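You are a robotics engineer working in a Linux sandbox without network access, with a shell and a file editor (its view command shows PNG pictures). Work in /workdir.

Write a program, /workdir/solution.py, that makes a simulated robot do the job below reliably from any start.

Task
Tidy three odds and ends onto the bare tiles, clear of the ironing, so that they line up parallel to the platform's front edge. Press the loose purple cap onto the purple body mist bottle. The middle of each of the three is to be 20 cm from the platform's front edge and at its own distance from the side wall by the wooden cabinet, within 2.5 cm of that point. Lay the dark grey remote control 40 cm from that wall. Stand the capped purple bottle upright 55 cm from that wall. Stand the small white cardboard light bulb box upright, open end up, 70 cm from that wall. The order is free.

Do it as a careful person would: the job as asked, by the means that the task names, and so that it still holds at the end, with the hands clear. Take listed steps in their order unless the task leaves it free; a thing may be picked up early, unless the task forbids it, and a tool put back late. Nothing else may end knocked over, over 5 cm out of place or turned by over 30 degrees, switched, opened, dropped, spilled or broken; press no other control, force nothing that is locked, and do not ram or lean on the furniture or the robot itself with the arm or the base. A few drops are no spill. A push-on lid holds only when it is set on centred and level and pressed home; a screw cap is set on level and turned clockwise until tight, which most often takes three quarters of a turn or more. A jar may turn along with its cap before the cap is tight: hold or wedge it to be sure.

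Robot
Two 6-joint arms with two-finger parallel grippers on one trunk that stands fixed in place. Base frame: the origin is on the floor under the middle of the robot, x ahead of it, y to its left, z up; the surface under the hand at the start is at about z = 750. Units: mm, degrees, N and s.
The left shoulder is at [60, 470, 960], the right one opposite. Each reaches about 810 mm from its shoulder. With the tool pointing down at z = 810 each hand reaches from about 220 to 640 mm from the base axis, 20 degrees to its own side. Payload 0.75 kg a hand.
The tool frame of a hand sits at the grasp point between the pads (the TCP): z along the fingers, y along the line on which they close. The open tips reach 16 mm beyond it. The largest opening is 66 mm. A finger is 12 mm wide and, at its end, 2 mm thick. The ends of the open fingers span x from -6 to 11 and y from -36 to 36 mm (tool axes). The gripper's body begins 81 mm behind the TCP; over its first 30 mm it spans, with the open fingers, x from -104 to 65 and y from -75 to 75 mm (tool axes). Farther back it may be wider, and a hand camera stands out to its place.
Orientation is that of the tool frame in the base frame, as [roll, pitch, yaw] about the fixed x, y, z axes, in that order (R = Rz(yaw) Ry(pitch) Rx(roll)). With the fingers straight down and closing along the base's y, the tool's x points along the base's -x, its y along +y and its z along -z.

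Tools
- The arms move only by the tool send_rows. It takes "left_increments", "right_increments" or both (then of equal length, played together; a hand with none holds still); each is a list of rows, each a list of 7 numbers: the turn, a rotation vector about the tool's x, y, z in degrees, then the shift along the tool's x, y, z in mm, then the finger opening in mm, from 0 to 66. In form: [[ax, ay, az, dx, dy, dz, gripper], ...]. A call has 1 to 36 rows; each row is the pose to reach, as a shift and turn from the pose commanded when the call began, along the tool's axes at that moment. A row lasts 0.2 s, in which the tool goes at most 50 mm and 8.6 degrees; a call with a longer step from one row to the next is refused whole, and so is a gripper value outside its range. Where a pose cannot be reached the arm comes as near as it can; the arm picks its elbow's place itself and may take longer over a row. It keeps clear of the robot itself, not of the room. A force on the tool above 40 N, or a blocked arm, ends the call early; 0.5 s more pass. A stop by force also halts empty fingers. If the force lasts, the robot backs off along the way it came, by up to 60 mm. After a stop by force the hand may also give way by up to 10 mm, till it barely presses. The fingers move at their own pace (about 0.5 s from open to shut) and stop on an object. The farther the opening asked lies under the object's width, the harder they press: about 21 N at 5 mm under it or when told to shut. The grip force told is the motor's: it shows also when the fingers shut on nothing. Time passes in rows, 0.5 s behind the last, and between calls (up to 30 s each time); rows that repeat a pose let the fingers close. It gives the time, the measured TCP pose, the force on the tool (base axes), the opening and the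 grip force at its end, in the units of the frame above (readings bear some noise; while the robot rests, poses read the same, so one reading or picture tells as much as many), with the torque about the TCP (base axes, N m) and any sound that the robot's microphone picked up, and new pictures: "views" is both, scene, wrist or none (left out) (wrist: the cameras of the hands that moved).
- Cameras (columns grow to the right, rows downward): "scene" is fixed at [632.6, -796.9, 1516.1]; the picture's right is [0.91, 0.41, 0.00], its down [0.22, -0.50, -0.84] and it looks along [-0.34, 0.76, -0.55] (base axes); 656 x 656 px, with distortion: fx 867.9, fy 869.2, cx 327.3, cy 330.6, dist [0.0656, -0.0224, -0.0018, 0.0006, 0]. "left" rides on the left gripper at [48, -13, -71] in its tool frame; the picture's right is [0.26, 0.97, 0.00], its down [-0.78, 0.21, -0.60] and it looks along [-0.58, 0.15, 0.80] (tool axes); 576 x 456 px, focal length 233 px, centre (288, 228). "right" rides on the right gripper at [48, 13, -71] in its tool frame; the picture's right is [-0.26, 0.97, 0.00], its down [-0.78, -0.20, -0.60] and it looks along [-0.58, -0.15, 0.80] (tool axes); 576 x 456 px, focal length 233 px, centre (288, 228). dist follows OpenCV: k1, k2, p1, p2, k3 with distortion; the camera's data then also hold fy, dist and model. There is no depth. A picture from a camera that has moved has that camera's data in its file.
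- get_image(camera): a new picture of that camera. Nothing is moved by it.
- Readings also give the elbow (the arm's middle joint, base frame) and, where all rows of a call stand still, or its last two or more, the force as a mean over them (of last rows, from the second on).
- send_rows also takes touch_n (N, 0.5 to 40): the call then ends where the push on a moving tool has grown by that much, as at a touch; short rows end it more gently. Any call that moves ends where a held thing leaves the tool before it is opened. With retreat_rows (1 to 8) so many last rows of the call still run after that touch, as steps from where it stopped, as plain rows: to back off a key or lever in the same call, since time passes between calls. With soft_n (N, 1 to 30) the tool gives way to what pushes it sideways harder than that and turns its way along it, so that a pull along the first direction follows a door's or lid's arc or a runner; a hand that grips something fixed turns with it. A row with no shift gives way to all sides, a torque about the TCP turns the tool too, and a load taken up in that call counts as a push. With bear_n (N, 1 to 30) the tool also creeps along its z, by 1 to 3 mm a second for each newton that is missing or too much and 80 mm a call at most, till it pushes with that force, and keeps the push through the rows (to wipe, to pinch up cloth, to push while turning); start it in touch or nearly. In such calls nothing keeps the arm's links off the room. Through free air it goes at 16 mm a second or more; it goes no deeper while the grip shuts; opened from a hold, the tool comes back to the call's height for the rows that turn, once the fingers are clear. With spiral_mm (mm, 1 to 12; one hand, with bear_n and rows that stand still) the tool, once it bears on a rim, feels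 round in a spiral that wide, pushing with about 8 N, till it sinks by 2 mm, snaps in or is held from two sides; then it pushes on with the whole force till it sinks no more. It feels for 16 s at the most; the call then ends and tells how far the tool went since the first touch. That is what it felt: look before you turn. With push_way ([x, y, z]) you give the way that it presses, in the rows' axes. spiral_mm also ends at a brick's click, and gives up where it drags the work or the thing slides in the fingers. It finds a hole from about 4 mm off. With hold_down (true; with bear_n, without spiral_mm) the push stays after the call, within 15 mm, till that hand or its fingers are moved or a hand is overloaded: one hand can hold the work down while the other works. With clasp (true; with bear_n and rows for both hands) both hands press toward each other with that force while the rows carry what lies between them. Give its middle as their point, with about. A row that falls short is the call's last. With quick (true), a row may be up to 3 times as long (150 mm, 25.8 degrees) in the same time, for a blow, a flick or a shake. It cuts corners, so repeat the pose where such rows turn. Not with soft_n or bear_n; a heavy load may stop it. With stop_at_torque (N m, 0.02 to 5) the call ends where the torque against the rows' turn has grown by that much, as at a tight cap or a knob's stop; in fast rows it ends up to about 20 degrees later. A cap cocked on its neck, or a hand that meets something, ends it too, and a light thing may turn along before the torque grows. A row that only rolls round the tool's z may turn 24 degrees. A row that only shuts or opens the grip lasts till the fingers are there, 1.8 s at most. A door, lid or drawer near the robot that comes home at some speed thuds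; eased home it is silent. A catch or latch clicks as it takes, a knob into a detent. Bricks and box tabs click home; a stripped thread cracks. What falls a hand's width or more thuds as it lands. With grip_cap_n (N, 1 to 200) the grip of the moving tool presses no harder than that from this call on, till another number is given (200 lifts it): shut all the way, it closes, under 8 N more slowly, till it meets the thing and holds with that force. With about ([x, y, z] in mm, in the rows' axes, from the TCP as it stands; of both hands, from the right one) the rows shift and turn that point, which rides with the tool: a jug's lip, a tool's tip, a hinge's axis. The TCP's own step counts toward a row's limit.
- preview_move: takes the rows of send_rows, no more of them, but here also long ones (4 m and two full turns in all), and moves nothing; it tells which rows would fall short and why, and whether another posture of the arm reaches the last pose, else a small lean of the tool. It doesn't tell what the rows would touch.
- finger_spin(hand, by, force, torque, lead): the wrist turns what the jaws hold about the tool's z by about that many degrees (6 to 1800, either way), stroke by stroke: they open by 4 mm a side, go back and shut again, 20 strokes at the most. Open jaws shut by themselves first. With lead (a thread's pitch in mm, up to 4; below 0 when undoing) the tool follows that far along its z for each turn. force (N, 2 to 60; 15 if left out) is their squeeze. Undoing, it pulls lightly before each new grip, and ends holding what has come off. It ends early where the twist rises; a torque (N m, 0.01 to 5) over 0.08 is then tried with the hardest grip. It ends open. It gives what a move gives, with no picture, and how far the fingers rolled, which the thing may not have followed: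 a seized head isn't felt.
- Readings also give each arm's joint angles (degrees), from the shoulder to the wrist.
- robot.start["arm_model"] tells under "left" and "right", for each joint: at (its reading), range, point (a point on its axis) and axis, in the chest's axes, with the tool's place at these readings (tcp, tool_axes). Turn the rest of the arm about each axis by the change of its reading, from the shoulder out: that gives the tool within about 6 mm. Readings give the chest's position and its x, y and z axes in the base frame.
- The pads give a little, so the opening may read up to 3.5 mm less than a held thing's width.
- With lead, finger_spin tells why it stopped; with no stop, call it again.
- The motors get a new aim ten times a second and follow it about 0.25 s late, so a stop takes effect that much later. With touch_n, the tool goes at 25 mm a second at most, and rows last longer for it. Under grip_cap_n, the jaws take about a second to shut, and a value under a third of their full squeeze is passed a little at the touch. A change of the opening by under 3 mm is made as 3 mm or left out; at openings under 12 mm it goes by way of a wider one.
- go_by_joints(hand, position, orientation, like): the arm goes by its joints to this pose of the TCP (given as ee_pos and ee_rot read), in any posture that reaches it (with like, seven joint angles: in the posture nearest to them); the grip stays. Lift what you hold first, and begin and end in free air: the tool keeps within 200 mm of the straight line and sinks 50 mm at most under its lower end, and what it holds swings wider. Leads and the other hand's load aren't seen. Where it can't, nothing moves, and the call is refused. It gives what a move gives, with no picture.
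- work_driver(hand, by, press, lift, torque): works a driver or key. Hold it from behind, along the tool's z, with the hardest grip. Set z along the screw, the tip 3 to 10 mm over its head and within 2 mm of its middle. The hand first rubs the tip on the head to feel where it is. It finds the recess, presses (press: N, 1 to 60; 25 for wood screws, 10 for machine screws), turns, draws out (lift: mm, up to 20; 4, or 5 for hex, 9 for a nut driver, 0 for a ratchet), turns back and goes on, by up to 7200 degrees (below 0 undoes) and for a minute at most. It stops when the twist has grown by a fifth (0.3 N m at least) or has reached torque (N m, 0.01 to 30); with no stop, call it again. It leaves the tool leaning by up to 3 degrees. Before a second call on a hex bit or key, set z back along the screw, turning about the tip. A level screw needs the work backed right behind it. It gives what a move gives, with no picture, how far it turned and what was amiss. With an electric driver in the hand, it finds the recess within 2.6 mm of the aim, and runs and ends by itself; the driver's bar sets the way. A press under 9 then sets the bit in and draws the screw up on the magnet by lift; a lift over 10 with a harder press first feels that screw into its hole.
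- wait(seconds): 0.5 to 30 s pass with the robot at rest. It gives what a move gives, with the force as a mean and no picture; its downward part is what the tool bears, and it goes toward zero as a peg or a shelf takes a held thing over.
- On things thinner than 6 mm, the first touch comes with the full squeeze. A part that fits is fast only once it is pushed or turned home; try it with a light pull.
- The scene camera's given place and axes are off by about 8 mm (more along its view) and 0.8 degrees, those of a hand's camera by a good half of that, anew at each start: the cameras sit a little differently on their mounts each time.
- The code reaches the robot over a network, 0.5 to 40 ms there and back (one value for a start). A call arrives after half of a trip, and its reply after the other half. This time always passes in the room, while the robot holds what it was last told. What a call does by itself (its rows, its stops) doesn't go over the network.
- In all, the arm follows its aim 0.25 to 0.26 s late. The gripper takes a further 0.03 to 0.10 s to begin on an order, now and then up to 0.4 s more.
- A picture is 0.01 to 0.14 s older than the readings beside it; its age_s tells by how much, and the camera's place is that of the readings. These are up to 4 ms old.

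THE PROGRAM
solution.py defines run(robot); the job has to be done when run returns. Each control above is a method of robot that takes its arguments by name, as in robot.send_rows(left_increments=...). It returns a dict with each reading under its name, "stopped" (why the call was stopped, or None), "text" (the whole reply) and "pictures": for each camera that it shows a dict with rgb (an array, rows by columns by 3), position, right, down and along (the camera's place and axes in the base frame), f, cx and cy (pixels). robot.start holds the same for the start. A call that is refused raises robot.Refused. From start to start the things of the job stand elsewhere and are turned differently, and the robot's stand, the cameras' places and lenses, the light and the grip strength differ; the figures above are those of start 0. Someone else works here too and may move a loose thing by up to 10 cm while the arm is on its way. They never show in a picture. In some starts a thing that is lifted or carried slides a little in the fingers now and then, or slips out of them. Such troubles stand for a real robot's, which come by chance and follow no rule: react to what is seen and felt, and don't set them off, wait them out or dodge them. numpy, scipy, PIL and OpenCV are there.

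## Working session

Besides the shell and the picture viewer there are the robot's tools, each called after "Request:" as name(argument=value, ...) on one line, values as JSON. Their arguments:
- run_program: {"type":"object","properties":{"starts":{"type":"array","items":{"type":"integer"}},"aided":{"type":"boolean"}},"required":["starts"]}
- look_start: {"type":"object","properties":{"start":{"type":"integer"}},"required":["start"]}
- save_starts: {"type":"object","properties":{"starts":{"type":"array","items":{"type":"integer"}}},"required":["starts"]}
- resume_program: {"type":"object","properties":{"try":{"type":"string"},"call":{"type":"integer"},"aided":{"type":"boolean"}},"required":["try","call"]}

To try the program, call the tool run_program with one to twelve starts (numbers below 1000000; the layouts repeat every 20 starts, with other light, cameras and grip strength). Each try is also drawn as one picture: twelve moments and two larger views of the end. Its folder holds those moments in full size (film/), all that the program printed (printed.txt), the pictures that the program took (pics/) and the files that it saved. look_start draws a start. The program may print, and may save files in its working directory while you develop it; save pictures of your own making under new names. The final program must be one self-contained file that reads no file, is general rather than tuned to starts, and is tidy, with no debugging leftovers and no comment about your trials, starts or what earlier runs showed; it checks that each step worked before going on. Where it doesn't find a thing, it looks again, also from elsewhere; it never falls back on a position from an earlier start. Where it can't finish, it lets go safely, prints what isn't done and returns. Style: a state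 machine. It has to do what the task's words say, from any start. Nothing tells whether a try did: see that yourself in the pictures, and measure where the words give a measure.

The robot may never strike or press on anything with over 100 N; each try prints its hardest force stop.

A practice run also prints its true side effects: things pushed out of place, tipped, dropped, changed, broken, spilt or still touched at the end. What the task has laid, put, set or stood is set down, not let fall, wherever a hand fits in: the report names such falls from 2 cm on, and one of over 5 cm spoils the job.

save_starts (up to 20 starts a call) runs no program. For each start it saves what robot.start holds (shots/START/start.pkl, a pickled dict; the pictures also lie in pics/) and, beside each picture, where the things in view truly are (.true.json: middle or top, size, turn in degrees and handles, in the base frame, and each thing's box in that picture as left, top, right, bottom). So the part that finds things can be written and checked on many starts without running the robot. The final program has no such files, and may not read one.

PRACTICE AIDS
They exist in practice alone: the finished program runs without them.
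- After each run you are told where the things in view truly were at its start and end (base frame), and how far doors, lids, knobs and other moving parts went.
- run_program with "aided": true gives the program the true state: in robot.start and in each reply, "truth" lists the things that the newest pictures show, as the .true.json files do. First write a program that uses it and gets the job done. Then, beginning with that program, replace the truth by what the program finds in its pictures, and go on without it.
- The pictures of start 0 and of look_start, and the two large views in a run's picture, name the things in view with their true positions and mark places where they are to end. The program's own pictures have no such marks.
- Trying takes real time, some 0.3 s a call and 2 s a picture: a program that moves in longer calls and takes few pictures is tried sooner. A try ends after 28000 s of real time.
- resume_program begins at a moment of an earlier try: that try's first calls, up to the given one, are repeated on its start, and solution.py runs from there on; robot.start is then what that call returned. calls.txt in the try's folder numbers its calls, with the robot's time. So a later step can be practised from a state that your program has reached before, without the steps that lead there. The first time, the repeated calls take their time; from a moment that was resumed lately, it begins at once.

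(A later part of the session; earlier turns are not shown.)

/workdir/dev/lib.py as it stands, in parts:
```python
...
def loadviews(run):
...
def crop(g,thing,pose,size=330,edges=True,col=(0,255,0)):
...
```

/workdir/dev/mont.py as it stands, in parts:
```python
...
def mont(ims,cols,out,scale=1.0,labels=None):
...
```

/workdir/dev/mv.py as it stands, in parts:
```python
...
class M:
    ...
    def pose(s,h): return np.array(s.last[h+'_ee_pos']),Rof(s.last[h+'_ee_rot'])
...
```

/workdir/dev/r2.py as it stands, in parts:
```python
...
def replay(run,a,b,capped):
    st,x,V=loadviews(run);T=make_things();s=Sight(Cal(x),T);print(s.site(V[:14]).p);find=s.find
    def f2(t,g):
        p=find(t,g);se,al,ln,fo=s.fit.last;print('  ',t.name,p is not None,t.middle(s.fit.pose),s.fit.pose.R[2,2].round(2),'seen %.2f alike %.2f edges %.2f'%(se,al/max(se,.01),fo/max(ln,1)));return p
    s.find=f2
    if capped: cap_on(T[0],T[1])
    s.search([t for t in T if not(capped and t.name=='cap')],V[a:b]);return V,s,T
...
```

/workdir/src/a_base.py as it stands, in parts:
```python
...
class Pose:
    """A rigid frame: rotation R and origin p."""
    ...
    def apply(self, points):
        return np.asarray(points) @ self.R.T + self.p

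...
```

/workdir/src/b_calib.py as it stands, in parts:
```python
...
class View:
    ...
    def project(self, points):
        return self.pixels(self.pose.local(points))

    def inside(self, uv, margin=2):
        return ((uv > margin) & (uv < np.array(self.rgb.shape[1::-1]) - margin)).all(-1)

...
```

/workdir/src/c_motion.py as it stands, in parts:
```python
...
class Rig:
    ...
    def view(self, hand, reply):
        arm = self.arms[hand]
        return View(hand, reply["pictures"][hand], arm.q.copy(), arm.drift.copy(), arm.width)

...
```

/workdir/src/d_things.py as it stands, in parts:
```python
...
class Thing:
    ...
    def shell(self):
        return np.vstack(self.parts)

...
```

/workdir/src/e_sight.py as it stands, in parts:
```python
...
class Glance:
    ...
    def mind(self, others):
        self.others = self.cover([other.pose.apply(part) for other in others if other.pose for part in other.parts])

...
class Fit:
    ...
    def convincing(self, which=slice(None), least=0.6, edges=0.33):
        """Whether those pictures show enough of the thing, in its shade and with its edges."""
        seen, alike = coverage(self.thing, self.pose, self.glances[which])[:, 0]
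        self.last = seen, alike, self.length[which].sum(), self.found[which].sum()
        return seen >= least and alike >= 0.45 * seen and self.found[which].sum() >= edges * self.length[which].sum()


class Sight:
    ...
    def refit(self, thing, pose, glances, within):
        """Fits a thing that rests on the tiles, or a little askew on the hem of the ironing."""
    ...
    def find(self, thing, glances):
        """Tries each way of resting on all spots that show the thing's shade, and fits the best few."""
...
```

```bash
cd /workdir; cat src/e_sight.py
```

```text
# ---------------------------------------------------------------- sight

def ramp(value, low, high):
    return np.clip((value - low) / (high - low), 0, 1)


def likeness(tint, shade):
    """From 0 to 1, how well colours (logarithms, taken against the tiles') match a shade."""
    light, red, blue = tint.mean(-1), tint[..., 0] - tint[..., 1], tint[..., 2] - tint[..., 1]
    if shade == "purple":
        return ramp(np.minimum(red, 1.5 * blue), 0.01, 0.09)
    if shade == "brown":
        return ramp(light, -0.3, -0.7) * ramp(red - blue, 0.03, 0.12) * ramp(blue, 0.02, -0.02)
    if shade == "blue":
        return ramp(blue - red, 0.28, 0.42)
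    if shade == "grey":
        return ramp(light, -0.45, -0.8) * ramp(np.hypot(red, blue), 0.16, 0.1)
    return ramp(light, -0.9, -0.6) * ramp(np.hypot(red, blue), 0.11, 0.06)


class Glance:
    """A view made ready for finding things: its colours, and what the fingers and other things hide."""

    def __init__(self, view, white):
        self.view, self.white = view, white
        self.soft = cv2.GaussianBlur(view.rgb.astype(np.float32), (0, 0), 0.8)
        self.fingers = self.cover([view.tool.apply(finger(view.opening, side)) for side in (1, -1)])
        self.mind([])

    def mind(self, others):
        self.others = self.cover([other.pose.apply(part) for other in others if other.pose for part in other.parts])

    def hull(self, points):
        """The corners of a convex set's outline, in space and in the picture."""
        points = points[self.view.pose.local(points)[:, 2] > 10]
        if len(points) < 3:
            return points[:0], np.zeros((0, 2))
        uv = self.view.project(points)
        order = cv2.convexHull(uv.astype(np.float32), returnPoints=False)[:, 0]
        return points[order], uv[order]

    def cover(self, solids, margin=3):
        mask = np.zeros(self.soft.shape[:2], np.uint8)
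        for points in solids:
            uv = self.hull(points)[1]
            if len(uv):
                cv2.fillConvexPoly(mask, uv.astype(np.int32), 1)
        return cv2.dilate(mask, np.ones((2 * margin + 1,) * 2, np.uint8)) > 0

    def colours(self, uv):
        return cv2.remap(self.soft, uv.astype(np.float32) - 0.5, None, cv2.INTER_LINEAR, borderMode=cv2.BORDER_REPLICATE)

    def tint(self, colours):
        return np.log(colours + 6) - self.white

    def shows(self, points):
        """Where points lie in the picture, and whether they are in sight; the fingers hide nothing between them."""
        view = self.view
        uv = view.project(points)
        inside = view.inside(uv, 4)
        column, row = np.moveaxis((uv * inside[..., None]).astype(int), -1, 0)
        between = np.abs(view.tool.local(points)[..., 1]) < view.opening / 2 + 4
        return uv, inside & ~self.others[row, column] & (between | ~self.fingers[row, column])

    def faces(self, mark, pose):
        return mark.facing is None or unit(pose.local(self.view.pose.p) - mark.centre) @ mark.facing > 0.15

    def match(self, points, shade):
        """For rows of points: the share in sight, and the share in sight that has the shade."""
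        uv, seen = self.shows(points)
        return np.array([seen.mean(1), (seen * likeness(self.tint(self.colours(uv)), shade)).mean(1)])

    def outline(self, thing, mark, pose):
        """Evenly spread points in sight on a mark's outline, with their pixels, normals and share of the whole."""
        corners, uv = self.hull(pose.apply(mark.points))
        if len(uv) < 3 or not self.faces(mark, pose):
            return None
        sides = np.roll(uv, -1, 0) - uv
        length = np.linalg.norm(sides, axis=1)
        count = int(np.clip(length.sum() / 2, 4, 100))
        at = (np.arange(count) + 0.5) * length.sum() / count
        side = np.searchsorted(np.cumsum(length), at, side="right")
        share = (at - np.cumsum(length)[side]) / length[side] + 1
        points = corners[side] + share[:, None] * (np.roll(corners, -1, 0) - corners)[side]
        pixels, seen = self.shows(points)
        eye = pose.local(self.view.pose.p)
        for other in thing.marks if mark.facing is None else ():
            if other.facing is None and np.linalg.norm(other.centre - eye) < np.linalg.norm(mark.centre - eye):
                ring = self.hull(pose.apply(other.points))[1]
                inward = unit(np.roll(ring, -1, 0) - ring)[:, ::-1] * [-1, 1]
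                seen &= (((pixels[:, None] - ring) * inward).sum(2) < -1).any(1) | (len(ring) == 0)
        normals = unit(sides)[side, ::-1] * [1, -1]
        return (points[seen], pixels[seen], normals[seen], length.sum() / count) if seen.sum() > 3 else None

    def edges(self, uv, normals, mark, blur):
        """For each point, how far along its normal the mark's likeliest edge lies, and how good that is."""
        reach = int(min(2.5 * blur.max(), 60)) + 5
        steps = np.arange(-reach, reach + 1.0)
        colours = self.colours(uv[:, None] + steps[:, None] * normals[:, None])
        slope = np.linalg.norm(np.gradient(colours, axis=1), axis=2)
        tint = self.tint(colours)
        like, darker = likeness(tint, mark.shade), (tint[:, 6:] - tint[:, :-6]).mean(2)
        if mark.faint:
            fitness = 0.6 * like[:, :-6] * ramp(np.abs(darker), 0.04, 0.25)
        else:
            fitness = np.maximum(like[:, :-6] - like[:, 6:], ramp(darker, 0.1, 0.6) * (0.5 + 0.5 * like[:, :-6]))
        peak = (slope == ndi.maximum_filter1d(slope, 5, axis=1))[:, 3:-3]
        before, at, after = slope[:, 2:-4], slope[:, 3:-3], slope[:, 4:-2]
        offsets = steps[3:-3] + (after - before) / np.maximum(2 * (2 * at - before - after), 1e-6) * peak
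        worth = peak * fitness * ramp(at, 0.5, 3) * np.exp(-0.5 * (offsets / blur[:, None]) ** 2)
        best = np.arange(len(uv)), worth.argmax(1)
        return offsets[best], worth[best]


def coverage(thing, pose, glances, shifts=np.zeros((1, 3))):
    """For each shift of the pose: how much of the thing is in sight, and how much of that has its shade."""
    total = np.zeros((2, len(shifts)))
    for mark in thing.marks:
        weight = 0.2 * mark.area if mark.faint else mark.area
        for glance in glances:
            if glance.faces(mark, pose.shifted(shifts.mean(0))):
                total += weight * glance.match(pose.apply(mark.probes) + shifts[:, None], mark.shade)
    return total / thing.marks[0].area


class Fit:
    """A thing's outlines fitted to the edges in some pictures, from coarse to fine.

    The thing may stray from the pose by about spread: three shifts along the frame's axes, three turns about them.
    """

    def __init__(self, thing, pose, glances, frame, spread):
        self.thing, self.glances, self.pose, self.pivot = thing, glances, pose, frame.p
        self.basis = np.kron(np.eye(2), frame.R) * spread
        strayed = np.zeros(6)
        for slack in [*np.geomspace(max(spread[:3]), 0.5, 7), 0.5]:
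            info, pull = self.measure(slack)
            strayed += np.linalg.solve(np.eye(6) + info, pull - strayed)
            moved = frame.nudged(self.basis @ strayed)
            self.pose, self.pivot = moved @ frame.inverse() @ pose, moved.p

    def measure(self, slack):
        """The normal equations of the edges, and for each picture the length of outline in sight and found."""
        info, pull, self.merit = np.zeros((6, 6)), np.zeros(6), 0
        self.length, self.found = np.zeros((2, len(self.glances)))
        for k, glance in enumerate(self.glances):
            view = glance.view
            for mark in self.thing.marks:
                outline = glance.outline(self.thing, mark, self.pose)
                if outline is None:
                    continue
                points, uv, normals, spacing = outline
                zoom = view.focal[0] / view.pose.local(points)[:, 2]
                blur = np.hypot(1.2, np.hypot(slack, mark.rough) * zoom)
                offsets, worth = glance.edges(uv, normals, mark, blur)
                by_shift = np.c_[normals, -(normals * view.rays(uv)[:, :2]).sum(1)] @ view.pose.R.T * zoom[:, None]
                jac = np.c_[by_shift, cross(points - self.pivot, by_shift)] @ self.basis
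                length = spacing / zoom
                weight = worth * length / 5 / blur ** 2
                info += jac.T @ (jac * weight[:, None])
                pull += jac.T @ (offsets * weight)
                self.merit += length @ (worth - (0.08 if mark.faint else 0.25))
                if not mark.faint:
                    self.length[k] += length.sum()
                    self.found[k] += length @ worth
        return info, pull

    def convincing(self, which=slice(None), least=0.6, edges=0.33):
        """Whether those pictures show enough of the thing, in its shade and with its edges."""
        seen, alike = coverage(self.thing, self.pose, self.glances[which])[:, 0]
        self.last = seen, alike, self.length[which].sum(), self.found[which].sum()
        return seen >= least and alike >= 0.45 * seen and self.found[which].sum() >= edges * self.length[which].sum()


class Sight:
    """Measures the platform and finds the things in the pictures of the hands' cameras."""

    def __init__(self, calib, things):
        self.calib, self.things = calib, things
        self.white, self.spots, self.overview = {}, None, []

    def glances(self, views):
        return [Glance(view, self.white[view.camera]) for view in views]

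    def balance(self, views):
        """Takes the colour of the tiles as each camera's white."""
        tiles = block((270, -500, FLOOR), (420, 500, FLOOR), 15)[None]
        for hand in HANDS:
            tints = []
            for glance in [Glance(view, 0) for view in views if view.camera == hand]:
                uv, seen = glance.shows(tiles)
                tints.append(glance.tint(glance.colours(uv))[seen])
            light = np.vstack(tints).mean(1, keepdims=True)
            self.white[hand] = np.median(np.vstack(tints) - light, 0) + np.median(light)

    def brightness(self, glances, xs, ys):
        """How light the floor is in each picture at a mesh of points in grid axes; NaN where it is out of sight."""
        x, y = np.meshgrid(xs, ys, indexing="ij")
        points, maps = self.calib.grid.apply(np.dstack([x, y, 0 * x])), []
        for glance in glances:
            uv, seen = glance.shows(points)
            near = np.linalg.norm(points - glance.view.pose.p, axis=2) < 560
            maps.append(np.where(seen & near, glance.tint(glance.colours(uv)).mean(2), np.nan))
        return np.array(maps)

    def front_edge(self, glances):
        """Where the joints that run toward the robot end, along the grid's x, or None."""
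        xs = np.arange(120, 400.0) + self.calib.grid.local(np.zeros(3))[0]
        light = self.brightness(glances, xs, (TILE * np.arange(-3, 3)[:, None] + [-7, -1, 0, 1, 7]).ravel())
        light = light.reshape(len(glances), len(xs), -1, 5)
        joint = ramp(light[..., [0, 4]].min(3) - light[..., 1:4].min(3), 0.02, 0.12)
        share = np.nansum(joint, (0, 2)) / (np.isfinite(joint).sum((0, 2)) + 1)
        step = ndi.gaussian_filter1d(share, 6, order=1, mode="nearest") * 6 * np.sqrt(2 * np.pi)
        return xs[step.argmax()] if step.max() > 0.3 else None

    def side_wall(self, glances, edge):
        """Where the floor darkens into the foot of the wall on the left, along the grid's y, or None."""
        ys = np.arange(450, 900.0) + self.calib.grid.local(np.zeros(3))[1]
        slopes = np.diff(self.brightness(glances, edge + np.arange(30, 450, 5), ys), axis=2).reshape(-1, len(ys) - 1)
        slopes = [column[np.isfinite(column)] for column in slopes.T]
        light = np.cumsum([0] + [np.median(column) if len(column) > 30 else 0 for column in slopes])
        light = ndi.gaussian_filter1d(ndi.grey_closing(light, 13), 3)
        depth = np.minimum(light[:-80], light[80:]) - light[40:-40]
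        middle = depth.argmax() + 40
        return ys[middle - 20 + light[middle - 20:middle + 20].argmin()] if depth.max() > 0.1 else None

    def site(self, views):
        """The frame in the corner of the front edge and the side wall, or None."""
        self.balance(views)
        glances = self.glances(views)
        edge = self.front_edge(glances)
        wall = None if edge is None else self.side_wall(glances, edge)
        if wall is None:
            return None
        site = self.calib.grid @ Pose(np.eye(3), [edge, wall, 0])
        self.spots = site.apply(block((0, -1250, 0), (480, 0, 0), 8))
        return site

    def refit(self, thing, pose, glances, within):
        """Fits a thing that rests on the tiles, or a little askew on the hem of the ironing."""
        for slack in (within, 4):
            pose = thing.level(pose, self.calib.floor)
            foot = thing.middle(pose) * [1, 1, 0] + UP * self.calib.floor
            spin = 1e-4 if thing.round and abs(pose.R[2, 2]) > 0.7 else 10 * DEG
            fit = Fit(thing, pose, glances, Pose(np.eye(3), foot), [slack, slack, 0.5, 0.7 * DEG, 0.7 * DEG, spin])
            pose = fit.pose
        return fit

    def find(self, thing, glances):
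        """Tries each way of resting on all spots that show the thing's shade, and fits the best few."""
        mark, likely, tries = thing.marks[0], {}, []
        for rest in thing.rests():
            height = round(rest.apply(mark.centre)[2])
            if height not in likely:
                seen, alike = sum(glance.match(self.spots[:, None] + UP * height, mark.shade) for glance in glances)
                likely[height] = self.spots[np.argsort(0.2 * seen - alike)[:150]]
            seen, alike = coverage(thing, rest, glances, likely[height])
            best = (alike - 0.4 * seen).argmax()
            tries.append((alike[best] - 0.4 * seen[best], rest.shifted(likely[height][best])))
        tries.sort(key=lambda item: -item[0])
        tries = tries[:3] + [item for item in tries[3:] if item[1].R[2, 2] > 0.7][:2]
        self.fit = fit = max((self.refit(thing, pose, glances, 12) for _, pose in tries), key=lambda fit: fit.merit)
        return fit.pose if fit.convincing() else None

    def search(self, things, views):
        """Sets the poses of the things, and gives those that were not found."""
        self.overview = self.glances(views)
        for thing in self.things:
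            thing.pose = None
        for thing in things:
            for glance in self.overview:
                glance.mind([other for other in things if other is not thing])
            thing.pose = self.find(thing, self.overview)
        return [thing for thing in things if thing.pose is None]

    def confirm(self, thing, views, within):
        """Measures a resting thing anew in close pictures; the last one must show it near where it was."""
        glances = self.glances(views)
        for glance in glances:
            glance.mind([other for other in self.things if other is not thing])
        shifts = block((-48, -48, 0), (48, 48, 0), 6)
        seen, alike = coverage(thing, thing.pose, glances, shifts)
        poses = [thing.pose, thing.pose.shifted(shifts[(alike - 0.4 * seen).argmax()])]
        self.fit = fit = max((self.refit(thing, pose, glances, within) for pose in poses), key=lambda fit: fit.merit)
        if not fit.convincing(slice(-1, None), 0, 0.2) or np.linalg.norm(thing.middle(fit.pose) - thing.middle()) > within:
            raise Setback(f"the {thing.name} is not where it was")
        thing.pose = fit.pose

    def in_hand(self, thing, view, grasp):
        """The grasp as a picture shows it: a held thing may have slid and swung between the pads."""
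        glances = self.glances([view])
        glances[0].mind([other for other in self.things if other is not thing])
        shape = thing.squeezed(view.opening + 1.4)

        def fit(pose, slide, swing):
            return Fit(shape, pose, glances, view.tool, [slide, 0.5, slide, 0.5 * DEG, swing * DEG, 0.5 * DEG])

        pose = view.tool @ grasp.inverse()
        room = pose.apply(thing.shell())[:, 2].min() - self.calib.floor
        kept = fit(pose, 1, 0.5)
        slid = max((fit(pose.shifted(-UP * drop), 5, 6) for drop in np.arange(0, np.clip(room + 5, 1, 30), 7)),
                   key=lambda fit: fit.merit)
        self.fits = kept, slid
        return (slid if slid.merit > kept.merit + 12 else kept).pose.inverse() @ view.tool

    def bare(self, spot, radius):
        """Whether the last search saw nothing but tiles round a spot, where it saw the floor at all."""
        disc = spot + np.vstack([lathe((0, share * radius)) for share in (0.2, 0.45, 0.7, 1)])
        seen, alike = sum(glance.match(disc[:, None], "white") for glance in self.overview)
        return (seen > 0).mean() > 0.6 and (alike < 0.3 * seen).mean() < 0.015
```

```bash
cd /workdir; cat src/g_job.py; cat dev/trace.py
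```

```text
# ---------------------------------------------------------------- the job

# Where the left hand looks from: place, azimuth and tilt in degrees. The right hand mirrors it.
CALIBRATION_STATIONS = [((400, 220, 1000), -60, 0), ((400, 200, 1000), -40, 25), ((370, 460, 1000), 60, -10)]
OVERVIEW_STATIONS = [((380, 300, 1090), -100, -5), ((450, 200, 1090), -15, 12), ((380, 420, 1100), 20, -15)]
SPARE_STATIONS = [((430, 220, 1020), -45, 15), ((330, 250, 1050), -30, -20), ((480, 400, 1040), 10, 15),
                  ((330, 430, 1020), 40, -15)]


class Job:
    """The state machine: each state does one step, checks it and names the next state."""
    MOST_MOVES = 20
    GOAL_TOLERANCE = 12
    MOST_SLIDE = 13

    def __init__(self, robot):
        self.rig = Rig(robot)
        self.things = make_things()
        self.bottle, self.cap, self.box, self.remote = self.things
        self.sight = Sight(self.rig.calib, self.things)
        self.planner = self.move = None
        self.capped = False
        self.moves = 0

    def run(self):
        state = self.survey
        while state:
            try:
                state = state()
            except (Setback, self.rig.robot.Refused) as trouble:
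                print(f"{state.__name__}: {trouble}")
                state = self.after_setback(state)

    def after_setback(self, state):
        self.moves += 1
        if state == self.finish or self.moves > self.MOST_MOVES + 4:
            return self.report
        if self.move:
            return self.put_back if state != self.put_back and self.in_fingers() else self.let_go
        return self.finish if self.moves > self.MOST_MOVES else self.look if self.planner else self.survey

    # ---- helpers

    def go_to(self, station):
        (x, y, z), azimuth, tilt = station
        self.rig.travel({hand: Pose(attitude(side * azimuth * DEG, tilt * DEG), [x, side * y, z])
                         for hand, side in zip(HANDS, (1, -1))})

    def tour(self, stations):
        views = []
        for station in stations:
            self.go_to(station)
            views += self.rig.take(*HANDS)
        return views

    def loose(self):
        return [thing for thing in self.things if not (thing is self.cap and self.capped)]

    def done(self, thing):
        if thing is self.cap:
            return self.capped
        return (thing.pose is not None and thing.lean() < 8 * DEG
                and np.linalg.norm((thing.middle() - self.planner.goal(thing))[:2]) < self.GOAL_TOLERANCE)

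    def in_fingers(self):
        arm = self.rig.arms[self.move.hand]
        return arm.grip > 3 and -8 < arm.width - 2 * self.move.thing.half[1] < 3

    def check_hold(self, most_slide=np.inf):
        """Makes sure that the thing is in the fingers, and sees how it sits there."""
        move = self.move
        if not self.in_fingers():
            raise Setback(f"the {move.thing.name} is not in the fingers")
        view = self.rig.look(move.hand)
        move.grasp = self.sight.in_hand(move.thing, view, move.grasp)
        move.thing.pose = view.tool @ move.grasp.inverse()
        if np.linalg.norm(move.grasp.p - move.first_grasp.p) > most_slide:
            raise Setback(f"the {move.thing.name} has slid in the fingers")
        return view

    # ---- states

    def survey(self):
        """Calibrates the arms and cameras, and measures the front edge and the side wall."""
        self.rig.take_command()
        views = []
        for stations in (CALIBRATION_STATIONS + OVERVIEW_STATIONS, SPARE_STATIONS + OVERVIEW_STATIONS[-1:]):
            new = self.tour(stations)
            views += new
            self.rig.calib.views += new
            site = self.sight.site(views) if self.rig.calib.solve() else None
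            if site:
                self.planner = Planner(self.rig, self.things, site)
                return self.look if self.sight.search(self.loose(), views[-2 * len(OVERVIEW_STATIONS):]) else self.decide
        print("The front edge and the side wall could not be measured.")
        return self.finish

    def look(self):
        """Finds all things afresh, from more places if one is missing."""
        views = []
        for stations in (OVERVIEW_STATIONS, SPARE_STATIONS + OVERVIEW_STATIONS[-1:]):
            new = self.tour(stations)
            self.rig.calib.add(new)
            views += new
            if not self.sight.search(self.loose(), views):
                break
        return self.decide

    def decide(self):
        """Picks the next move: bottle, cap, box and remote in turn, making room where it is needed."""
        known = [thing for thing in self.loose() if thing.pose]
        for thing in known if self.moves < self.MOST_MOVES else ():
            if not self.done(thing):
                helpers = sorted(known, key=lambda other: (self.done(other), other is thing))
                self.move = self.planner.direct(thing) or self.planner.roundabout(thing, helpers, self.sight.bare)
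                if self.move:
                    self.moves += 1
                    self.move.thing.pose = self.move.start
                    return self.approach
        return self.finish

    def approach(self):
        """Looks at the thing from near by, then from just over it, and brings the fingers round it."""
        move, rig, thing = self.move, self.rig, self.move.thing
        rig.travel({move.hand: viewpoint(thing.pose @ move.grasp)})
        views = [rig.look(move.hand)]
        self.sight.confirm(thing, views, within=15)
        tool = thing.pose @ move.grasp
        hover = tool.shifted(UP * (thing.pose.apply(thing.shell())[:, 2].max() + 30 - tool.p[2]))
        rig.move(move.hand, above(tool), hover)
        views.append(rig.look(move.hand))
        self.sight.confirm(thing, views, within=8)
        play = (OPEN - 2 * thing.half[1]) / 2
        within = (3, min(0.3 * play, 2.5), 4)
        tool = thing.pose @ move.grasp
        rig.settle(move.hand, tool.shifted(UP * (hover.p[2] - tool.p[2])), within)
        if not rig.lower(move.hand, tool, within) and rig.tool(move.hand).p[2] > tool.p[2] + 4:
            raise Setback(f"the fingers met something on their way down to the {thing.name}")
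        views.append(rig.look(move.hand))
        self.sight.confirm(thing, views, within=6)
        return self.grip

    def grip(self):
        """Closes the fingers, which centre the thing, and lifts it."""
        move, rig, thing = self.move, self.rig, self.move.thing
        rig.settle(move.hand, thing.pose @ move.grasp, (2, 2, 2.5), tries=2)
        held = rig.tool(move.hand).inverse() @ thing.pose
        rig.jaws(move.hand, 2 * thing.half[1] - 16, thing.grip_force)
        move.grasp = move.first_grasp = Pose(move.grasp.R, -move.grasp.R @ (held.p * [1, 0, 1]))
        move.start = rig.tool(move.hand) @ move.grasp.inverse()
        self.check_hold()
        rig.move(move.hand, rig.tool(move.hand).shifted(UP * LIFT), pace=8)
        self.check_hold(self.MOST_SLIDE)
        return self.carry

    def carry(self):
        """Takes the thing along its route, in stretches, with an eye on how it sits in the fingers."""
        move, rig = self.move, self.rig
        for frame in move.route:
            for _ in range(12):
                tool = rig.tool(move.hand)
                twist = tool.twist_to(frame @ move.grasp)
                length = np.linalg.norm(twist[:3]) + 60 * np.linalg.norm(twist[3:])
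                if length < 10:
                    break
                rig.move(move.hand, tool.nudged(twist / np.ceil(length / 150)), pace=15)
                self.check_hold(self.MOST_SLIDE)
        return self.press if move.onto_bottle else self.set_down

    def set_down(self):
        """Lowers the thing until it rests on the tiles."""
        move, rig = self.move, self.rig
        tool = move.target @ move.grasp
        rig.settle(move.hand, tool.shifted(UP * 15), (2, 2, 4), tries=2)
        rig.lower(move.hand, tool.shifted(-UP * 2.5))
        rig.relax(move.hand)
        self.check_hold()
        if move.thing.pose.apply(move.thing.shell())[:, 2].min() > rig.calib.floor + 6:
            raise Setback(f"the {move.thing.name} did not reach the tiles")
        return self.let_go

    def press(self):
        """Centres the cap over the neck, lowers it onto the shoulder and presses until it snaps."""
        move, rig, arm = self.move, self.rig, self.rig.arms[self.move.hand]
        rig.heard.clear()
        for _ in range(3):
            views = []
            for height in (32, 24):
                views.append(self.check_hold())
                self.sight.confirm(self.bottle, views, within=15)
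                move.target = Pose(move.target.R, self.bottle.pose.apply(UP * SEAT))
                rig.settle(move.hand, (move.target @ move.grasp).shifted(UP * height), (1, 1, 3))
            tool = move.target @ move.grasp
            rig.lower(move.hand, tool.shifted(UP), within=(1.5, 1.5, 4))
            for _ in range(10):
                if any("snap" in sound for sound in rig.heard) or arm.force[2] > 30:
                    break
                rig.bear_down(move.hand, tool, 2.5)
            rig.relax(move.hand)
            if any("snap" in sound for sound in rig.heard):
                self.capped = True
                self.bottle.marks[-1] = Mark(self.cap.parts[0] + UP * SEAT, "purple")
                self.bottle.height, self.cap.pose = SEAT + self.cap.height, None
                return self.let_go
            rig.move(move.hand, tool.shifted(UP * 40), pace=8, free=False)
        raise Setback("the cap did not snap on")

    def put_back(self):
        """After a setback, sets down what is still held: the cap where it was taken, all else where it is."""
        move, rig = self.move, self.rig
        self.check_hold()
        if move.onto_bottle and move.thing.pose.p[2] > rig.calib.floor + 2 * LIFT:
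            rig.move(move.hand, above(rig.tool(move.hand)), above(move.start @ move.grasp), pace=15)
        height = (rig.tool(move.hand) @ move.grasp.inverse()).apply(move.thing.shell())[:, 2].min() - rig.calib.floor
        rig.lower(move.hand, rig.tool(move.hand).shifted(-UP * (height + 2)))
        rig.relax(move.hand)
        return self.let_go

    def let_go(self):
        """Opens the fingers and draws the hand up and away."""
        move, rig = self.move, self.rig
        rig.jaws(move.hand, OPEN)
        tool = rig.tool(move.hand)
        if tool.p[2] < FLOOR + HIGH - 10:
            for height in (12, 25, 45):
                rig.move(move.hand, tool.shifted(UP * height), pace=8, free=height > 30)
            rig.move(move.hand, above(tool))
        self.move = None
        return self.look

    def finish(self):
        self.go_to(OVERVIEW_STATIONS[-1])
        return self.report

    def report(self):
        left = ["press the cap onto the bottle" if thing is self.cap else f"put the {thing.name} in its place"
                for thing in self.things if not (self.planner and self.done(thing))]
        print("Not done: " + "; ".join(left) + "." if left else "All done.")


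def run(robot):
    Job(robot).run()

import pickle,time as _time
np.set_printoptions(precision=1,suppress=True,linewidth=170)
class Spy:
    def __init__(s,robot): s.r=robot;s.start=robot.start;s.Refused=robot.Refused;s.truth={};s.n=0;s.log=[];s.state='';s.note(robot.start)
    def note(s,r):
        s.fresh=[]
        for t in r.get('truth',[]) or []: s.truth[t['name'].split()[-1]]=t;s.fresh.append(t['name'].split()[-1])
    def __getattr__(s,k):
        def f(**kw):
            r=getattr(s.r,k)(**kw);s.n+=1;s.note(r)
            extra=[l[:110] for l in r['text'].split('\n') if not l.startswith(('left','right','chest','clock','taken','stops so far','stopped'))]
            if extra: print('   #',s.n,extra)
            s.log.append((k,kw,{a:b for a,b in r.items() if a!='pictures'},s.state))
            return r
        return f
def truth_frame(spy,rig):
    off=np.array(spy.truth['platform']['top'])-[770,-70,750];g=rig.calib.grid
    node=np.array([400,200,750.])+off
    k=np.round((node-g.p)/400)*[400,400,0]
    return Pose(g.R,g.apply(k)-g.R@node),off
def run(robot):
    global SPY
    SPY=spy=Spy(robot);job=Job(spy);rig=job.rig;fr=[];t0=_time.process_time();T=[]
    for v in rig.calib.views: v.truth=dict(spy.truth);v.tag='start'
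    take=rig.take
    def take2(*h):
        out=[]
        for a in h:
            v,=take(a);v.truth=dict(spy.truth);v.fresh=spy.fresh;v.tag=spy.state;v.call=spy.n;out.append(v)
            v.job=dict(thing=job.move and job.move.thing.name,holding=bool(job.move and job.in_fingers()),capped=job.capped,grasp=job.move and (job.move.grasp.R,job.move.grasp.p),poses={t.name:t.pose and (t.pose.R,t.pose.p) for t in job.things})
        return out
    rig.take=take2
    for h,arm in rig.arms.items():
        def wrapf(arm=arm,f=arm.learn_friction):
            fr.append((arm.hand,arm.q.copy(),arm.q_command.copy(),arm.moved.copy(),arm.band(arm.q),arm.bias.copy(),arm.stiction.copy()));f()
        arm.learn_friction=wrapf
    for name in 'survey look decide approach grip carry set_down press put_back let_go finish report'.split():
        def mk(name,f):
            def g():
                spy.state=name;T.append(f'{name}@{spy.n}');r=f()
                if name=='decide' and job.move:
                    m=job.move;d=lambda p:f'{p.p[:2].round()} az {bearing(cross(p.R[:,1],UP))/DEG:.0f} t {np.arcsin(p.R[:,2]@cross(p.R[:,1],UP))/DEG:.0f}'
                    print('MOVE',spy.n,m.hand,m.thing.name,d(m.start@m.grasp),'->',d(m.target@m.grasp),'via',len(m.route)-2)
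                return r
            g.__name__=name;return g
        setattr(job,name,mk(name,getattr(job,name)))
    try: job.run()
    finally:
        print('cpu %.0f'%(_time.process_time()-t0),'pics',len(rig.calib.views))
        pickle.dump(spy.log,open('log.pkl','wb'));pickle.dump(fr,open('fr.pkl','wb'));open('states.txt','w').write(' '.join(T))
        out=[]
        for v in rig.calib.views:
            out.append(dict(camera=v.camera,png=cv2.imencode('.png',v.rgb)[1],focal=v.focal,centre=v.centre,q=v.q,drift=v.drift,opening=v.opening,given=(v.given.R,v.given.p),pose=(v.pose.R,v.pose.p),tool=v.tool and (v.tool.R,v.tool.p),
               **{k:getattr(v,k,None) for k in('truth','fresh','tag','call','job')}))
        pickle.dump(({k:v for k,v in spy.start.items() if k!='pictures'},rig.calib.x,out),open('views.pkl','wb'))
```

```bash
cd /workdir; cat dev/lib.py; echo ------; cat dev/r2.py; echo -----; cat dev/v1.py; echo ------; cat dev/q9.py; echo -----; cat dev/p2.py; ls runs | tail -20; ls runs/017_start111
```

```text
import pickle,sys,numpy as np,cv2,glob,os,time
src=''.join(open(f).read() for f in sorted(glob.glob('/workdir/src/*.py')))
exec(compile(src,'solution','exec'),globals())
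from mont import mont
np.set_printoptions(precision=1,suppress=True,linewidth=170)
def loadviews(run):
    st,x,V=pickle.load(open(f'/workdir/runs/{run}/views.pkl','rb'))
    out=[]
    for d in V:
        v=View.__new__(View)
        v.__dict__.update(d)
        if 'png' in d: v.rgb=cv2.imdecode(d['png'],1)
        v.given=Pose(*d['given']);v.pose=Pose(*d['pose']);v.tool=d['tool'] and Pose(*d['tool']);v.slack=np.zeros(6)
        out.append(v)
    return st,x,out
def relines(v):
    lines=dark_lines(v.rgb)
    v.line_rays=v.rays(np.array([e for e,_ in lines]).reshape(-1,2,2));v.line_sizes=np.array([s for _,s in lines],float);v.lines_used=0
G=lambda im:(255*(im/255.)**0.7).astype(np.uint8)
def poly(im,uv,col,closed=True,s=1):
    uv=np.asarray(uv)
    if (np.abs(uv)>5000).any(): return
    cv2.polylines(im,[np.round((uv*s-0.5)*16).astype(np.int32)],closed,col,1,cv2.LINE_AA,4)
def seg3(im,v,a,b,col,s=1):
    P=np.linspace(a,b,60);uv=v.project(P);ok=(np.abs(uv)<3000).all(1)
    if ok.sum()>1: poly(im,uv[ok],col,False,s)
def tbox(im,v,t,shift,col=(255,0,0),s=1):
    c=np.array(t['centre'])+shift;h=np.array(t['size'])/2;R=turn(UP*t['yaw']*DEG)
    K=np.array([[x,y,z] for x in(-1,1) for y in(-1,1) for z in(-1,1)])
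    for i in range(8):
        for j in range(i):
            if np.abs(K[i]-K[j]).sum()==2: seg3(im,v,c+R@(K[i]*h),c+R@(K[j]*h),col,s)
def gridlines(im,v,x,col=(0,200,0),s=1):
    g=Pose(turn(UP*x[2]),x[[0,1,3]])
    for k in range(-2,3):
        seg3(im,v,g.apply([k*400,-1000,0]),g.apply([k*400,1000,0]),col,s);seg3(im,v,g.apply([-600,k*400,0]),g.apply([900,k*400,0]),col,s)
KEY={'bottle':'bottle','cap':'cap','box':'box','remote':'control'}
def tframe(x,truth):
    off=np.array(truth['platform']['top'])-[770,-70,750];g=Pose(turn(UP*x[2]),x[[0,1,3]])
    node=np.array([400,200,750.])+off;k=np.round((node-g.p)/400)*[400,400,0]
    return Pose(g.R,g.apply(k)-g.R@node),off
def tpose(x,v,name):
    t=v.truth[KEY[name]];W=tframe(x,v.truth)[0];h={'bottle':136,'cap':32,'box':118,'remote':17}[name]
    return Pose(W.R@turn(UP*(t['yaw']+(90 if name=='remote' else 0))*DEG),W.apply(t['centre'])-UP*h/2)
RUNS=sorted(os.path.basename(p) for p in glob.glob('/workdir/runs/01[45]_*'))
def whites(V):
    P=block((270,-500,750),(420,500,750),15);out={}
    for cam in HANDS:
        C=[]
        for v in V[:14]:
            if v.camera==cam:
                g=Glance(v,0);uv,ok=g.shows(P[None]);C.append(g.tint(g.colours(uv))[ok])
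        C=np.vstack(C);out[cam]=np.median(C-C.mean(1,keepdims=True),0)+np.median(C.mean(1))
    return out
def crop(g,thing,pose,size=330,edges=True,col=(0,255,0)):
    v=g.view;uv=v.project(pose.apply(thing.shell()));uv=np.clip(uv[uv[:,0]>-9000],0,[576,456]);lo,hi=uv.min(0),uv.max(0);c=(lo+hi)/2;h=max(hi-lo)/2*1.15+6;s=size/2/h
    M=np.array([[s,0,(h-c[0]+.5)*s-.5],[0,s,(h-c[1]+.5)*s-.5]]);im=cv2.warpAffine(G(v.rgb),M,(size,size),flags=cv2.INTER_CUBIC)
    for m in thing.marks:
        o=g.outline(thing,m,pose)
        if o is None: continue
        P,p,n,_=o;off,w=g.edges(p,n,m,np.hypot(1.2,0.5*233/v.pose.local(P)[:,2]))
        for a,ww in zip(p,w): cv2.circle(im,tuple(np.round(((a-c+h)*s-.5)*16).astype(int).tolist()),12,col if ww>.3 else (255,0,0),-1,cv2.LINE_AA,4)
    return im
def restfit(t,p,gl,w=5,yaw=8):
    return fit_outline(t,p,gl,p,Pose(np.eye(3),t.middle(p)),np.array([w,w,1e-3,1e-5,1e-5,1e-5 if t.round else yaw*DEG]))
class Cal:
    def __init__(s,x): s.floor=x[3];s.grid=Pose(turn(UP*x[2]),x[[0,1,3]])
def cap_on(b,c):
    b.marks=b.marks[:2]+[Mark(c.marks[0].points+UP*SEAT,'purple')];b.height=SEAT+32
def tours(V):
    out=[V[8:14]];cur=[]
    for v in V[14:]:
        if v.tag=='look':
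            cur.append(v)
            if len(cur)==6: out.append(cur);cur=[]
    return out
def truth_of(tour):
    T=dict(tour[-1].truth);return T
------
from lib import *
def replay(run,a,b,capped):
    st,x,V=loadviews(run);T=make_things();s=Sight(Cal(x),T);print(s.site(V[:14]).p);find=s.find
    def f2(t,g):
        p=find(t,g);se,al,ln,fo=s.fit.last;print('  ',t.name,p is not None,t.middle(s.fit.pose),s.fit.pose.R[2,2].round(2),'seen %.2f alike %.2f edges %.2f'%(se,al/max(se,.01),fo/max(ln,1)));return p
    s.find=f2
    if capped: cap_on(T[0],T[1])
    s.search([t for t in T if not(capped and t.name=='cap')],V[a:b]);return V,s,T
if __name__=='__main__':
    replay('017_start111',8,14,False)
    st,x,V=loadviews('017_start110');print([i for i,v in enumerate(V) if v.tag=='look'])
    i=[i for i,v in enumerate(V) if v.tag=='look'][6];replay('017_start110',i,i+6,True)
-----
from lib import *
run=sys.argv[1]
st,x,V=loadviews(run)
print(' '.join(f"{i}{v.camera[0]}:{v.tag[:4]}{'' if not v.job or not v.job['thing'] else '/'+v.job['thing'][:3]}" for i,v in enumerate(V)))
idx=[int(a) for a in sys.argv[2:]]
mont([G(V[i].rgb) for i in idx],3,'../tmp/a.png',1.0,[str(i) for i in idx])
------
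from lib import *
from collections import defaultdict
from multiprocessing import Pool
def one(run):
    R=[];st,x,V=loadviews(run);T=make_things();s=Sight(Cal(x),T);s.site(V[:14]);find=s.find;info={}
    def f2(t,g):
        p=find(t,g);info[t.name]=s.fit;return p
    s.find=f2;capped=False
    for k,tour in enumerate(tours(V)):
        if tour[0].job['capped'] and not capped: capped=True;cap_on(T[0],T[1])
        L=[t for t in T if not(capped and t.name=='cap')];t0=time.time();s.search(L,tour);dt=time.time()-t0
        for t in L:
            p0=tpose(x,tour[-1],t.name);p=info[t.name].pose;se,al,ln,fo=info[t.name].last;h={'bottle':68,'box':59}.get(t.name,t.height/2)
            e=p.apply(UP*h)-p0.apply(UP*h);dy=0 if t.round else wrap(bearing(p.R[:,0])-bearing(p0.R[:,0]),2*np.pi/t.turns)/DEG
            bad=t.pose is None or np.linalg.norm(e)>3 or abs(dy)>3 or p.R[2,2]<.9
            if bad: print(run[9:],k,t.name,t.pose is None,e,'%.0fd'%dy,p.R[2,2].round(2),f'e{fo/max(ln,1):.2f} s{se:.1f} a{al/max(se,.01):.2f}',flush=True)
            R.append((t.name,[np.linalg.norm(e),abs(dy),fo/max(ln,1),se,al/max(se,.01),dt]))
    return R
if __name__=='__main__':
    cv2.setNumThreads(1)
    R=sum(Pool(2).map(one,RUNS,1),[]);np.set_printoptions(precision=2)
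    for n in KEY:
        a=np.array([r for k,r in R if k==n]);print(n,len(a),'min',a.min(0),'med',np.median(a,0),'max',a.max(0))
-----
from lib import *
import json
def scene(i):
    T={}
    for f in glob.glob(f'../shots/{i}/pics/*.true.json'):
        d=json.load(open(f))
        for t in (d if isinstance(d,list) else d.get('things',d)): T[t['name'].split()[-1]]=t
    return T
class R: pass
st=pickle.load(open('../shots/0/start.pkl','rb'))
rig=R();rig.arms={h:Arm(h,st) for h in HANDS}
def desc(m):
    d=lambda p:f'{p.p[:2].round()} az {bearing(cross(p.R[:,1],UP))/DEG:.0f} t {np.arcsin(p.R[:,2]@cross(p.R[:,1],UP))/DEG:.0f}'
    return f'{m.hand[0]} {m.thing.name} {d(m.start@m.grasp)}>{d(m.target@m.grasp)} v{len(m.route)-2}'
def play(i,rng=None,verbose=True):
    T=scene(i);off=np.array(T['platform']['top'])-[770,-70,750]
    things=make_things();b,c,x,r=things
    for t,k,dy in((b,'bottle',0),(x,'box',0),(r,'control',90)): t.pose=Pose(turn(UP*(T[k]['yaw']+dy)*DEG),[*T[k]['centre'][:2],750])
    c.pose=Pose(np.eye(3),np.array([320,-50,750])+off)
    J=Job.__new__(Job);J.things=things;J.bottle,J.cap,J.box,J.remote=things;J.capped=False;J.moves=0
    J.planner=Planner(rig,things,Pose(np.eye(3),np.array([210,680,750.])+off))
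    J.sight=R();J.sight.bare=lambda s,r:(s-off)[0]+r<475 and np.linalg.norm((s-off)[:2]-[300,-280])>r+20
    out=[];t0=time.time();victim=rng.choice(4) if rng else None
    while J.decide()==J.approach:
        m=J.move
        if victim is not None and m.thing is things[victim]:
            victim=None;t=m.thing;old=t.pose
            for _ in range(100):
                t.pose=old.shifted(heading(rng.uniform(0,7))*rng.uniform(40,100));P=t.pose.apply(t.shell())
                if min(o.gap(P) for o in things if o is not t and o.pose)>10 and (P-off)[:,0].min()>215 and (P-off)[:,1].max()<670: break
            out.append(f'MOVED {t.name} {t.pose.p[:2].round()}');continue
        out.append(desc(m));m.thing.pose=m.target
        if m.onto_bottle: J.capped=True;b.height=150;c.pose=None
    ok=all(J.done(t) for t in things)
    if verbose or not ok: print(i,ok,f'{time.time()-t0:.0f}s',' | '.join(out))
    return ok,len(out),time.time()-t0
if __name__=='__main__':
    for i in range(20): play(i)
015_start30
015_start31
015_start33
015_start34
016_start40
016_start44
016_start46
016_start47
017_start100
017_start101
017_start102
017_start103
017_start104
017_start105
017_start106
017_start107
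017_start108
017_start109
017_start110
017_start111
calls.txt
film
film.png
fr.pkl
log.pkl
pics
printed.txt
solution.py
states.txt
views.pkl
```

```bash
cd /workdir; sed -n 85,146p src/b_calib.py | head -5; sed -n 186,245p src/b_calib.py
```

```text
            lens = np.array([[self.focal[0], 0, self.centre[0] - 0.5], [0, self.focal[1], self.centre[1] - 0.5], [0, 0, 1]])
            self.rgb = cv2.undistort(self.rgb, lens, np.array(picture["dist"], float))
        axes = np.array([picture["right"], picture["down"], picture["along"]]).T
        self.given = Pose(Rotation.from_matrix(axes).as_matrix(), picture["position"])
        self.pose, self.tool = self.given, None
        view.pose = view.tool @ self.mount(hand)
        by_joint = np.vstack([cross(axes, view.pose.p - points).T, axes.T])
        by_x[:, first:first + 16] = by_joint @ terms
        by_x[:3, first + 6:first + 9] = by_x[3:, first + 9:first + 12] = view.tool.R
        return by_x, by_joint

    def floor_lines(self, view):
        """The view's lines in grid axes: their ends, the axis they cross, and whether they may be joints."""
        ends = view.on_level(view.line_rays, self.floor)
        local = self.grid.local(ends)
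        span = np.abs(local[:, 1] - local[:, 0])
        fit = ((span[:, :2].min(1) < 0.2 * span[:, :2].max(1)) & (span.max(1) > 25) & (ends[..., 0].min(1) > 170)
               & (ends[..., 0].mean(1) < 640) & (np.abs(ends[..., 1].mean(1)) < 800))
        return local, (span[:, 0] > span[:, 1]).astype(int), fit

    def line_misses(self, view):
        """Pixel distances of line ends from their joints, with derivatives by camera pose and grid."""
        local, axis, fit = self.floor_lines(view)
        rays, axis, grid = view.line_rays[fit] @ view.pose.R.T, axis[fit], self.grid
        middle = local[fit].mean(1)[np.arange(len(axis)), axis]
        across, along = grid.R.T[axis], grid.R.T[1 - axis]
        point = grid.p + across * (TILE * np.round(middle / TILE))[:, None]
        normal = cross(point - view.pose.p, along)
        scale = view.focal[0] / np.linalg.norm((normal @ view.pose.R)[:, :2], axis=1)
        rays = rays * scale[:, None, None]
        miss = (rays * normal[:, None]).sum(2)
        by_point = cross(along[:, None], rays)
        by_pose = np.concatenate([-by_point, cross(rays, normal[:, None])], 2)
        by_yaw = ((by_point * cross(UP, point - grid.p)[:, None]).sum(2)
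                  + (rays * cross(point - view.pose.p, cross(UP, along))[:, None]).sum(2))
        by_grid = np.dstack([by_point[..., 0], by_point[..., 1], by_yaw, by_point[..., 2]])
        return miss, by_pose, by_grid, view.line_sizes[fit]

    def guess_grid(self):
        """Puts the grid where most long lines agree."""
        votes = [[], []]
        self.x[:3] = 0
        for view in self.views:
            self.locate(view)
            for ends, axis, fit, size in zip(*self.floor_lines(view), view.line_sizes):
                if fit:
                    votes[axis].append((ends[:, axis].mean(), size))
        offsets = np.arange(0, TILE, 4.0)
        for axis in (0, 1):
            score = sum(size * np.exp(-(wrap(offsets - at, TILE) / 30) ** 2) for at, size in votes[axis])
            self.x[axis] = self.prior[axis] = offsets[np.argmax(score)]

    def finger_pixels(self, hand, view, mount):
        points, ahead = finger_outline(view.opening)
        uv = view.pixels(mount.local(points))
        way = unit(view.pixels(mount.local(ahead)) - uv)
        return uv, way[:, ::-1] * [-1, 1]

    def find_fingers(self, hand):
        """Traces the open fingertips in what stays dark through all of this hand's pictures."""
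        views = [v for v in self.views if v.camera == hand and v.opening > OPEN - 1]
        gray = np.minimum(np.max([v.rgb.mean(2, dtype=np.float32) for v in views], 0), 130)
        soft = ndi.gaussian_filter(gray, 1.5)
        view, given = views[-1], self.given_mounts[hand]
        normal = self.finger_pixels(hand, view, given)[1]
```

```bash
cd /workdir/dev; export OMP_NUM_THREADS=1; cat > r3.py <<'E'
from r2 import *
ims=[];lab=[]
V,s,T=replay('017_start111',8,14,False)
box=T[2]
# true place
st,x,VV=loadviews('017_start111')
p=[v for v in VV if v.tag=='approach'][0].job['poses']['box'];pose=Pose(*p);print(pose.p)
for g in s.overview:
    g.mind([t for t in T if t is not box])
f=s.refit(box,pose,s.overview,12);print(f.merit,f.convincing(),f.last,f.pose.p)
for k,g in enumerate(s.overview):
    uv=g.view.project(f.pose.apply(box.shell()))
    if g.view.inside(uv).any(): ims.append(crop(g,box,f.pose,260));lab.append(f'111 {k} {f.found[k]:.0f}/{f.length[k]:.0f}')
st,x,V=loadviews('017_start110');i=[i for i,v in enumerate(V) if v.tag=='look'][6]
V,s,T=replay('017_start110',i,i+6,True);box=T[2]
for g in s.overview:
    g.mind([t for t in T if t is not box])
s.find(box,s.overview);f=s.fit
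for k,g in enumerate(s.overview):
    uv=g.view.project(f.pose.apply(box.shell()))
    if g.view.inside(uv).any(): ims.append(crop(g,box,f.pose,260));lab.append(f'110 {k} {f.found[k]:.0f}/{f.length[k]:.0f}')
mont(ims,5,'../tmp/a.png',1.0,lab)
E
python r3.py
```

```text
[217.8 626.3 751.1]
   bottle True [397.1  -3.5 818.9] 1.0 seen 3.06 alike 0.88 edges 0.73
   cap True [ 321.7 -104.5  766.9] 1.0 seen 2.38 alike 0.96 edges 0.94
   box False [489.2 399.8 781. ] -0.01 seen 3.37 alike 0.73 edges 0.13
   remote True [362.7 385.7 760.1] 1.0 seen 3.19 alike 0.87 edges 0.73
[ 274.2 -233.3  750.1]
214.11102998366601 True (np.float64(1.6740177149025888), np.float64(1.4689693796613885), np.float64(151.09601076217584), np.float64(132.42560778336846)) [ 272.6 -233.1  751.1]
[209.7 629.4 751.6]
   bottle True [408.8  77.3 826.8] 1.0 seen 5.72 alike 0.88 edges 0.66
   box False [ 361.  -196.1  811.7] 1.0 seen 4.23 alike 0.54 edges 0.31
   remote True [342.3 357.2 759.6] 1.0 seen 3.00 alike 0.85 edges 0.75
   box False [ 361.  -196.1  811.7] 1.0 seen 4.23 alike 0.54 edges 0.31
```

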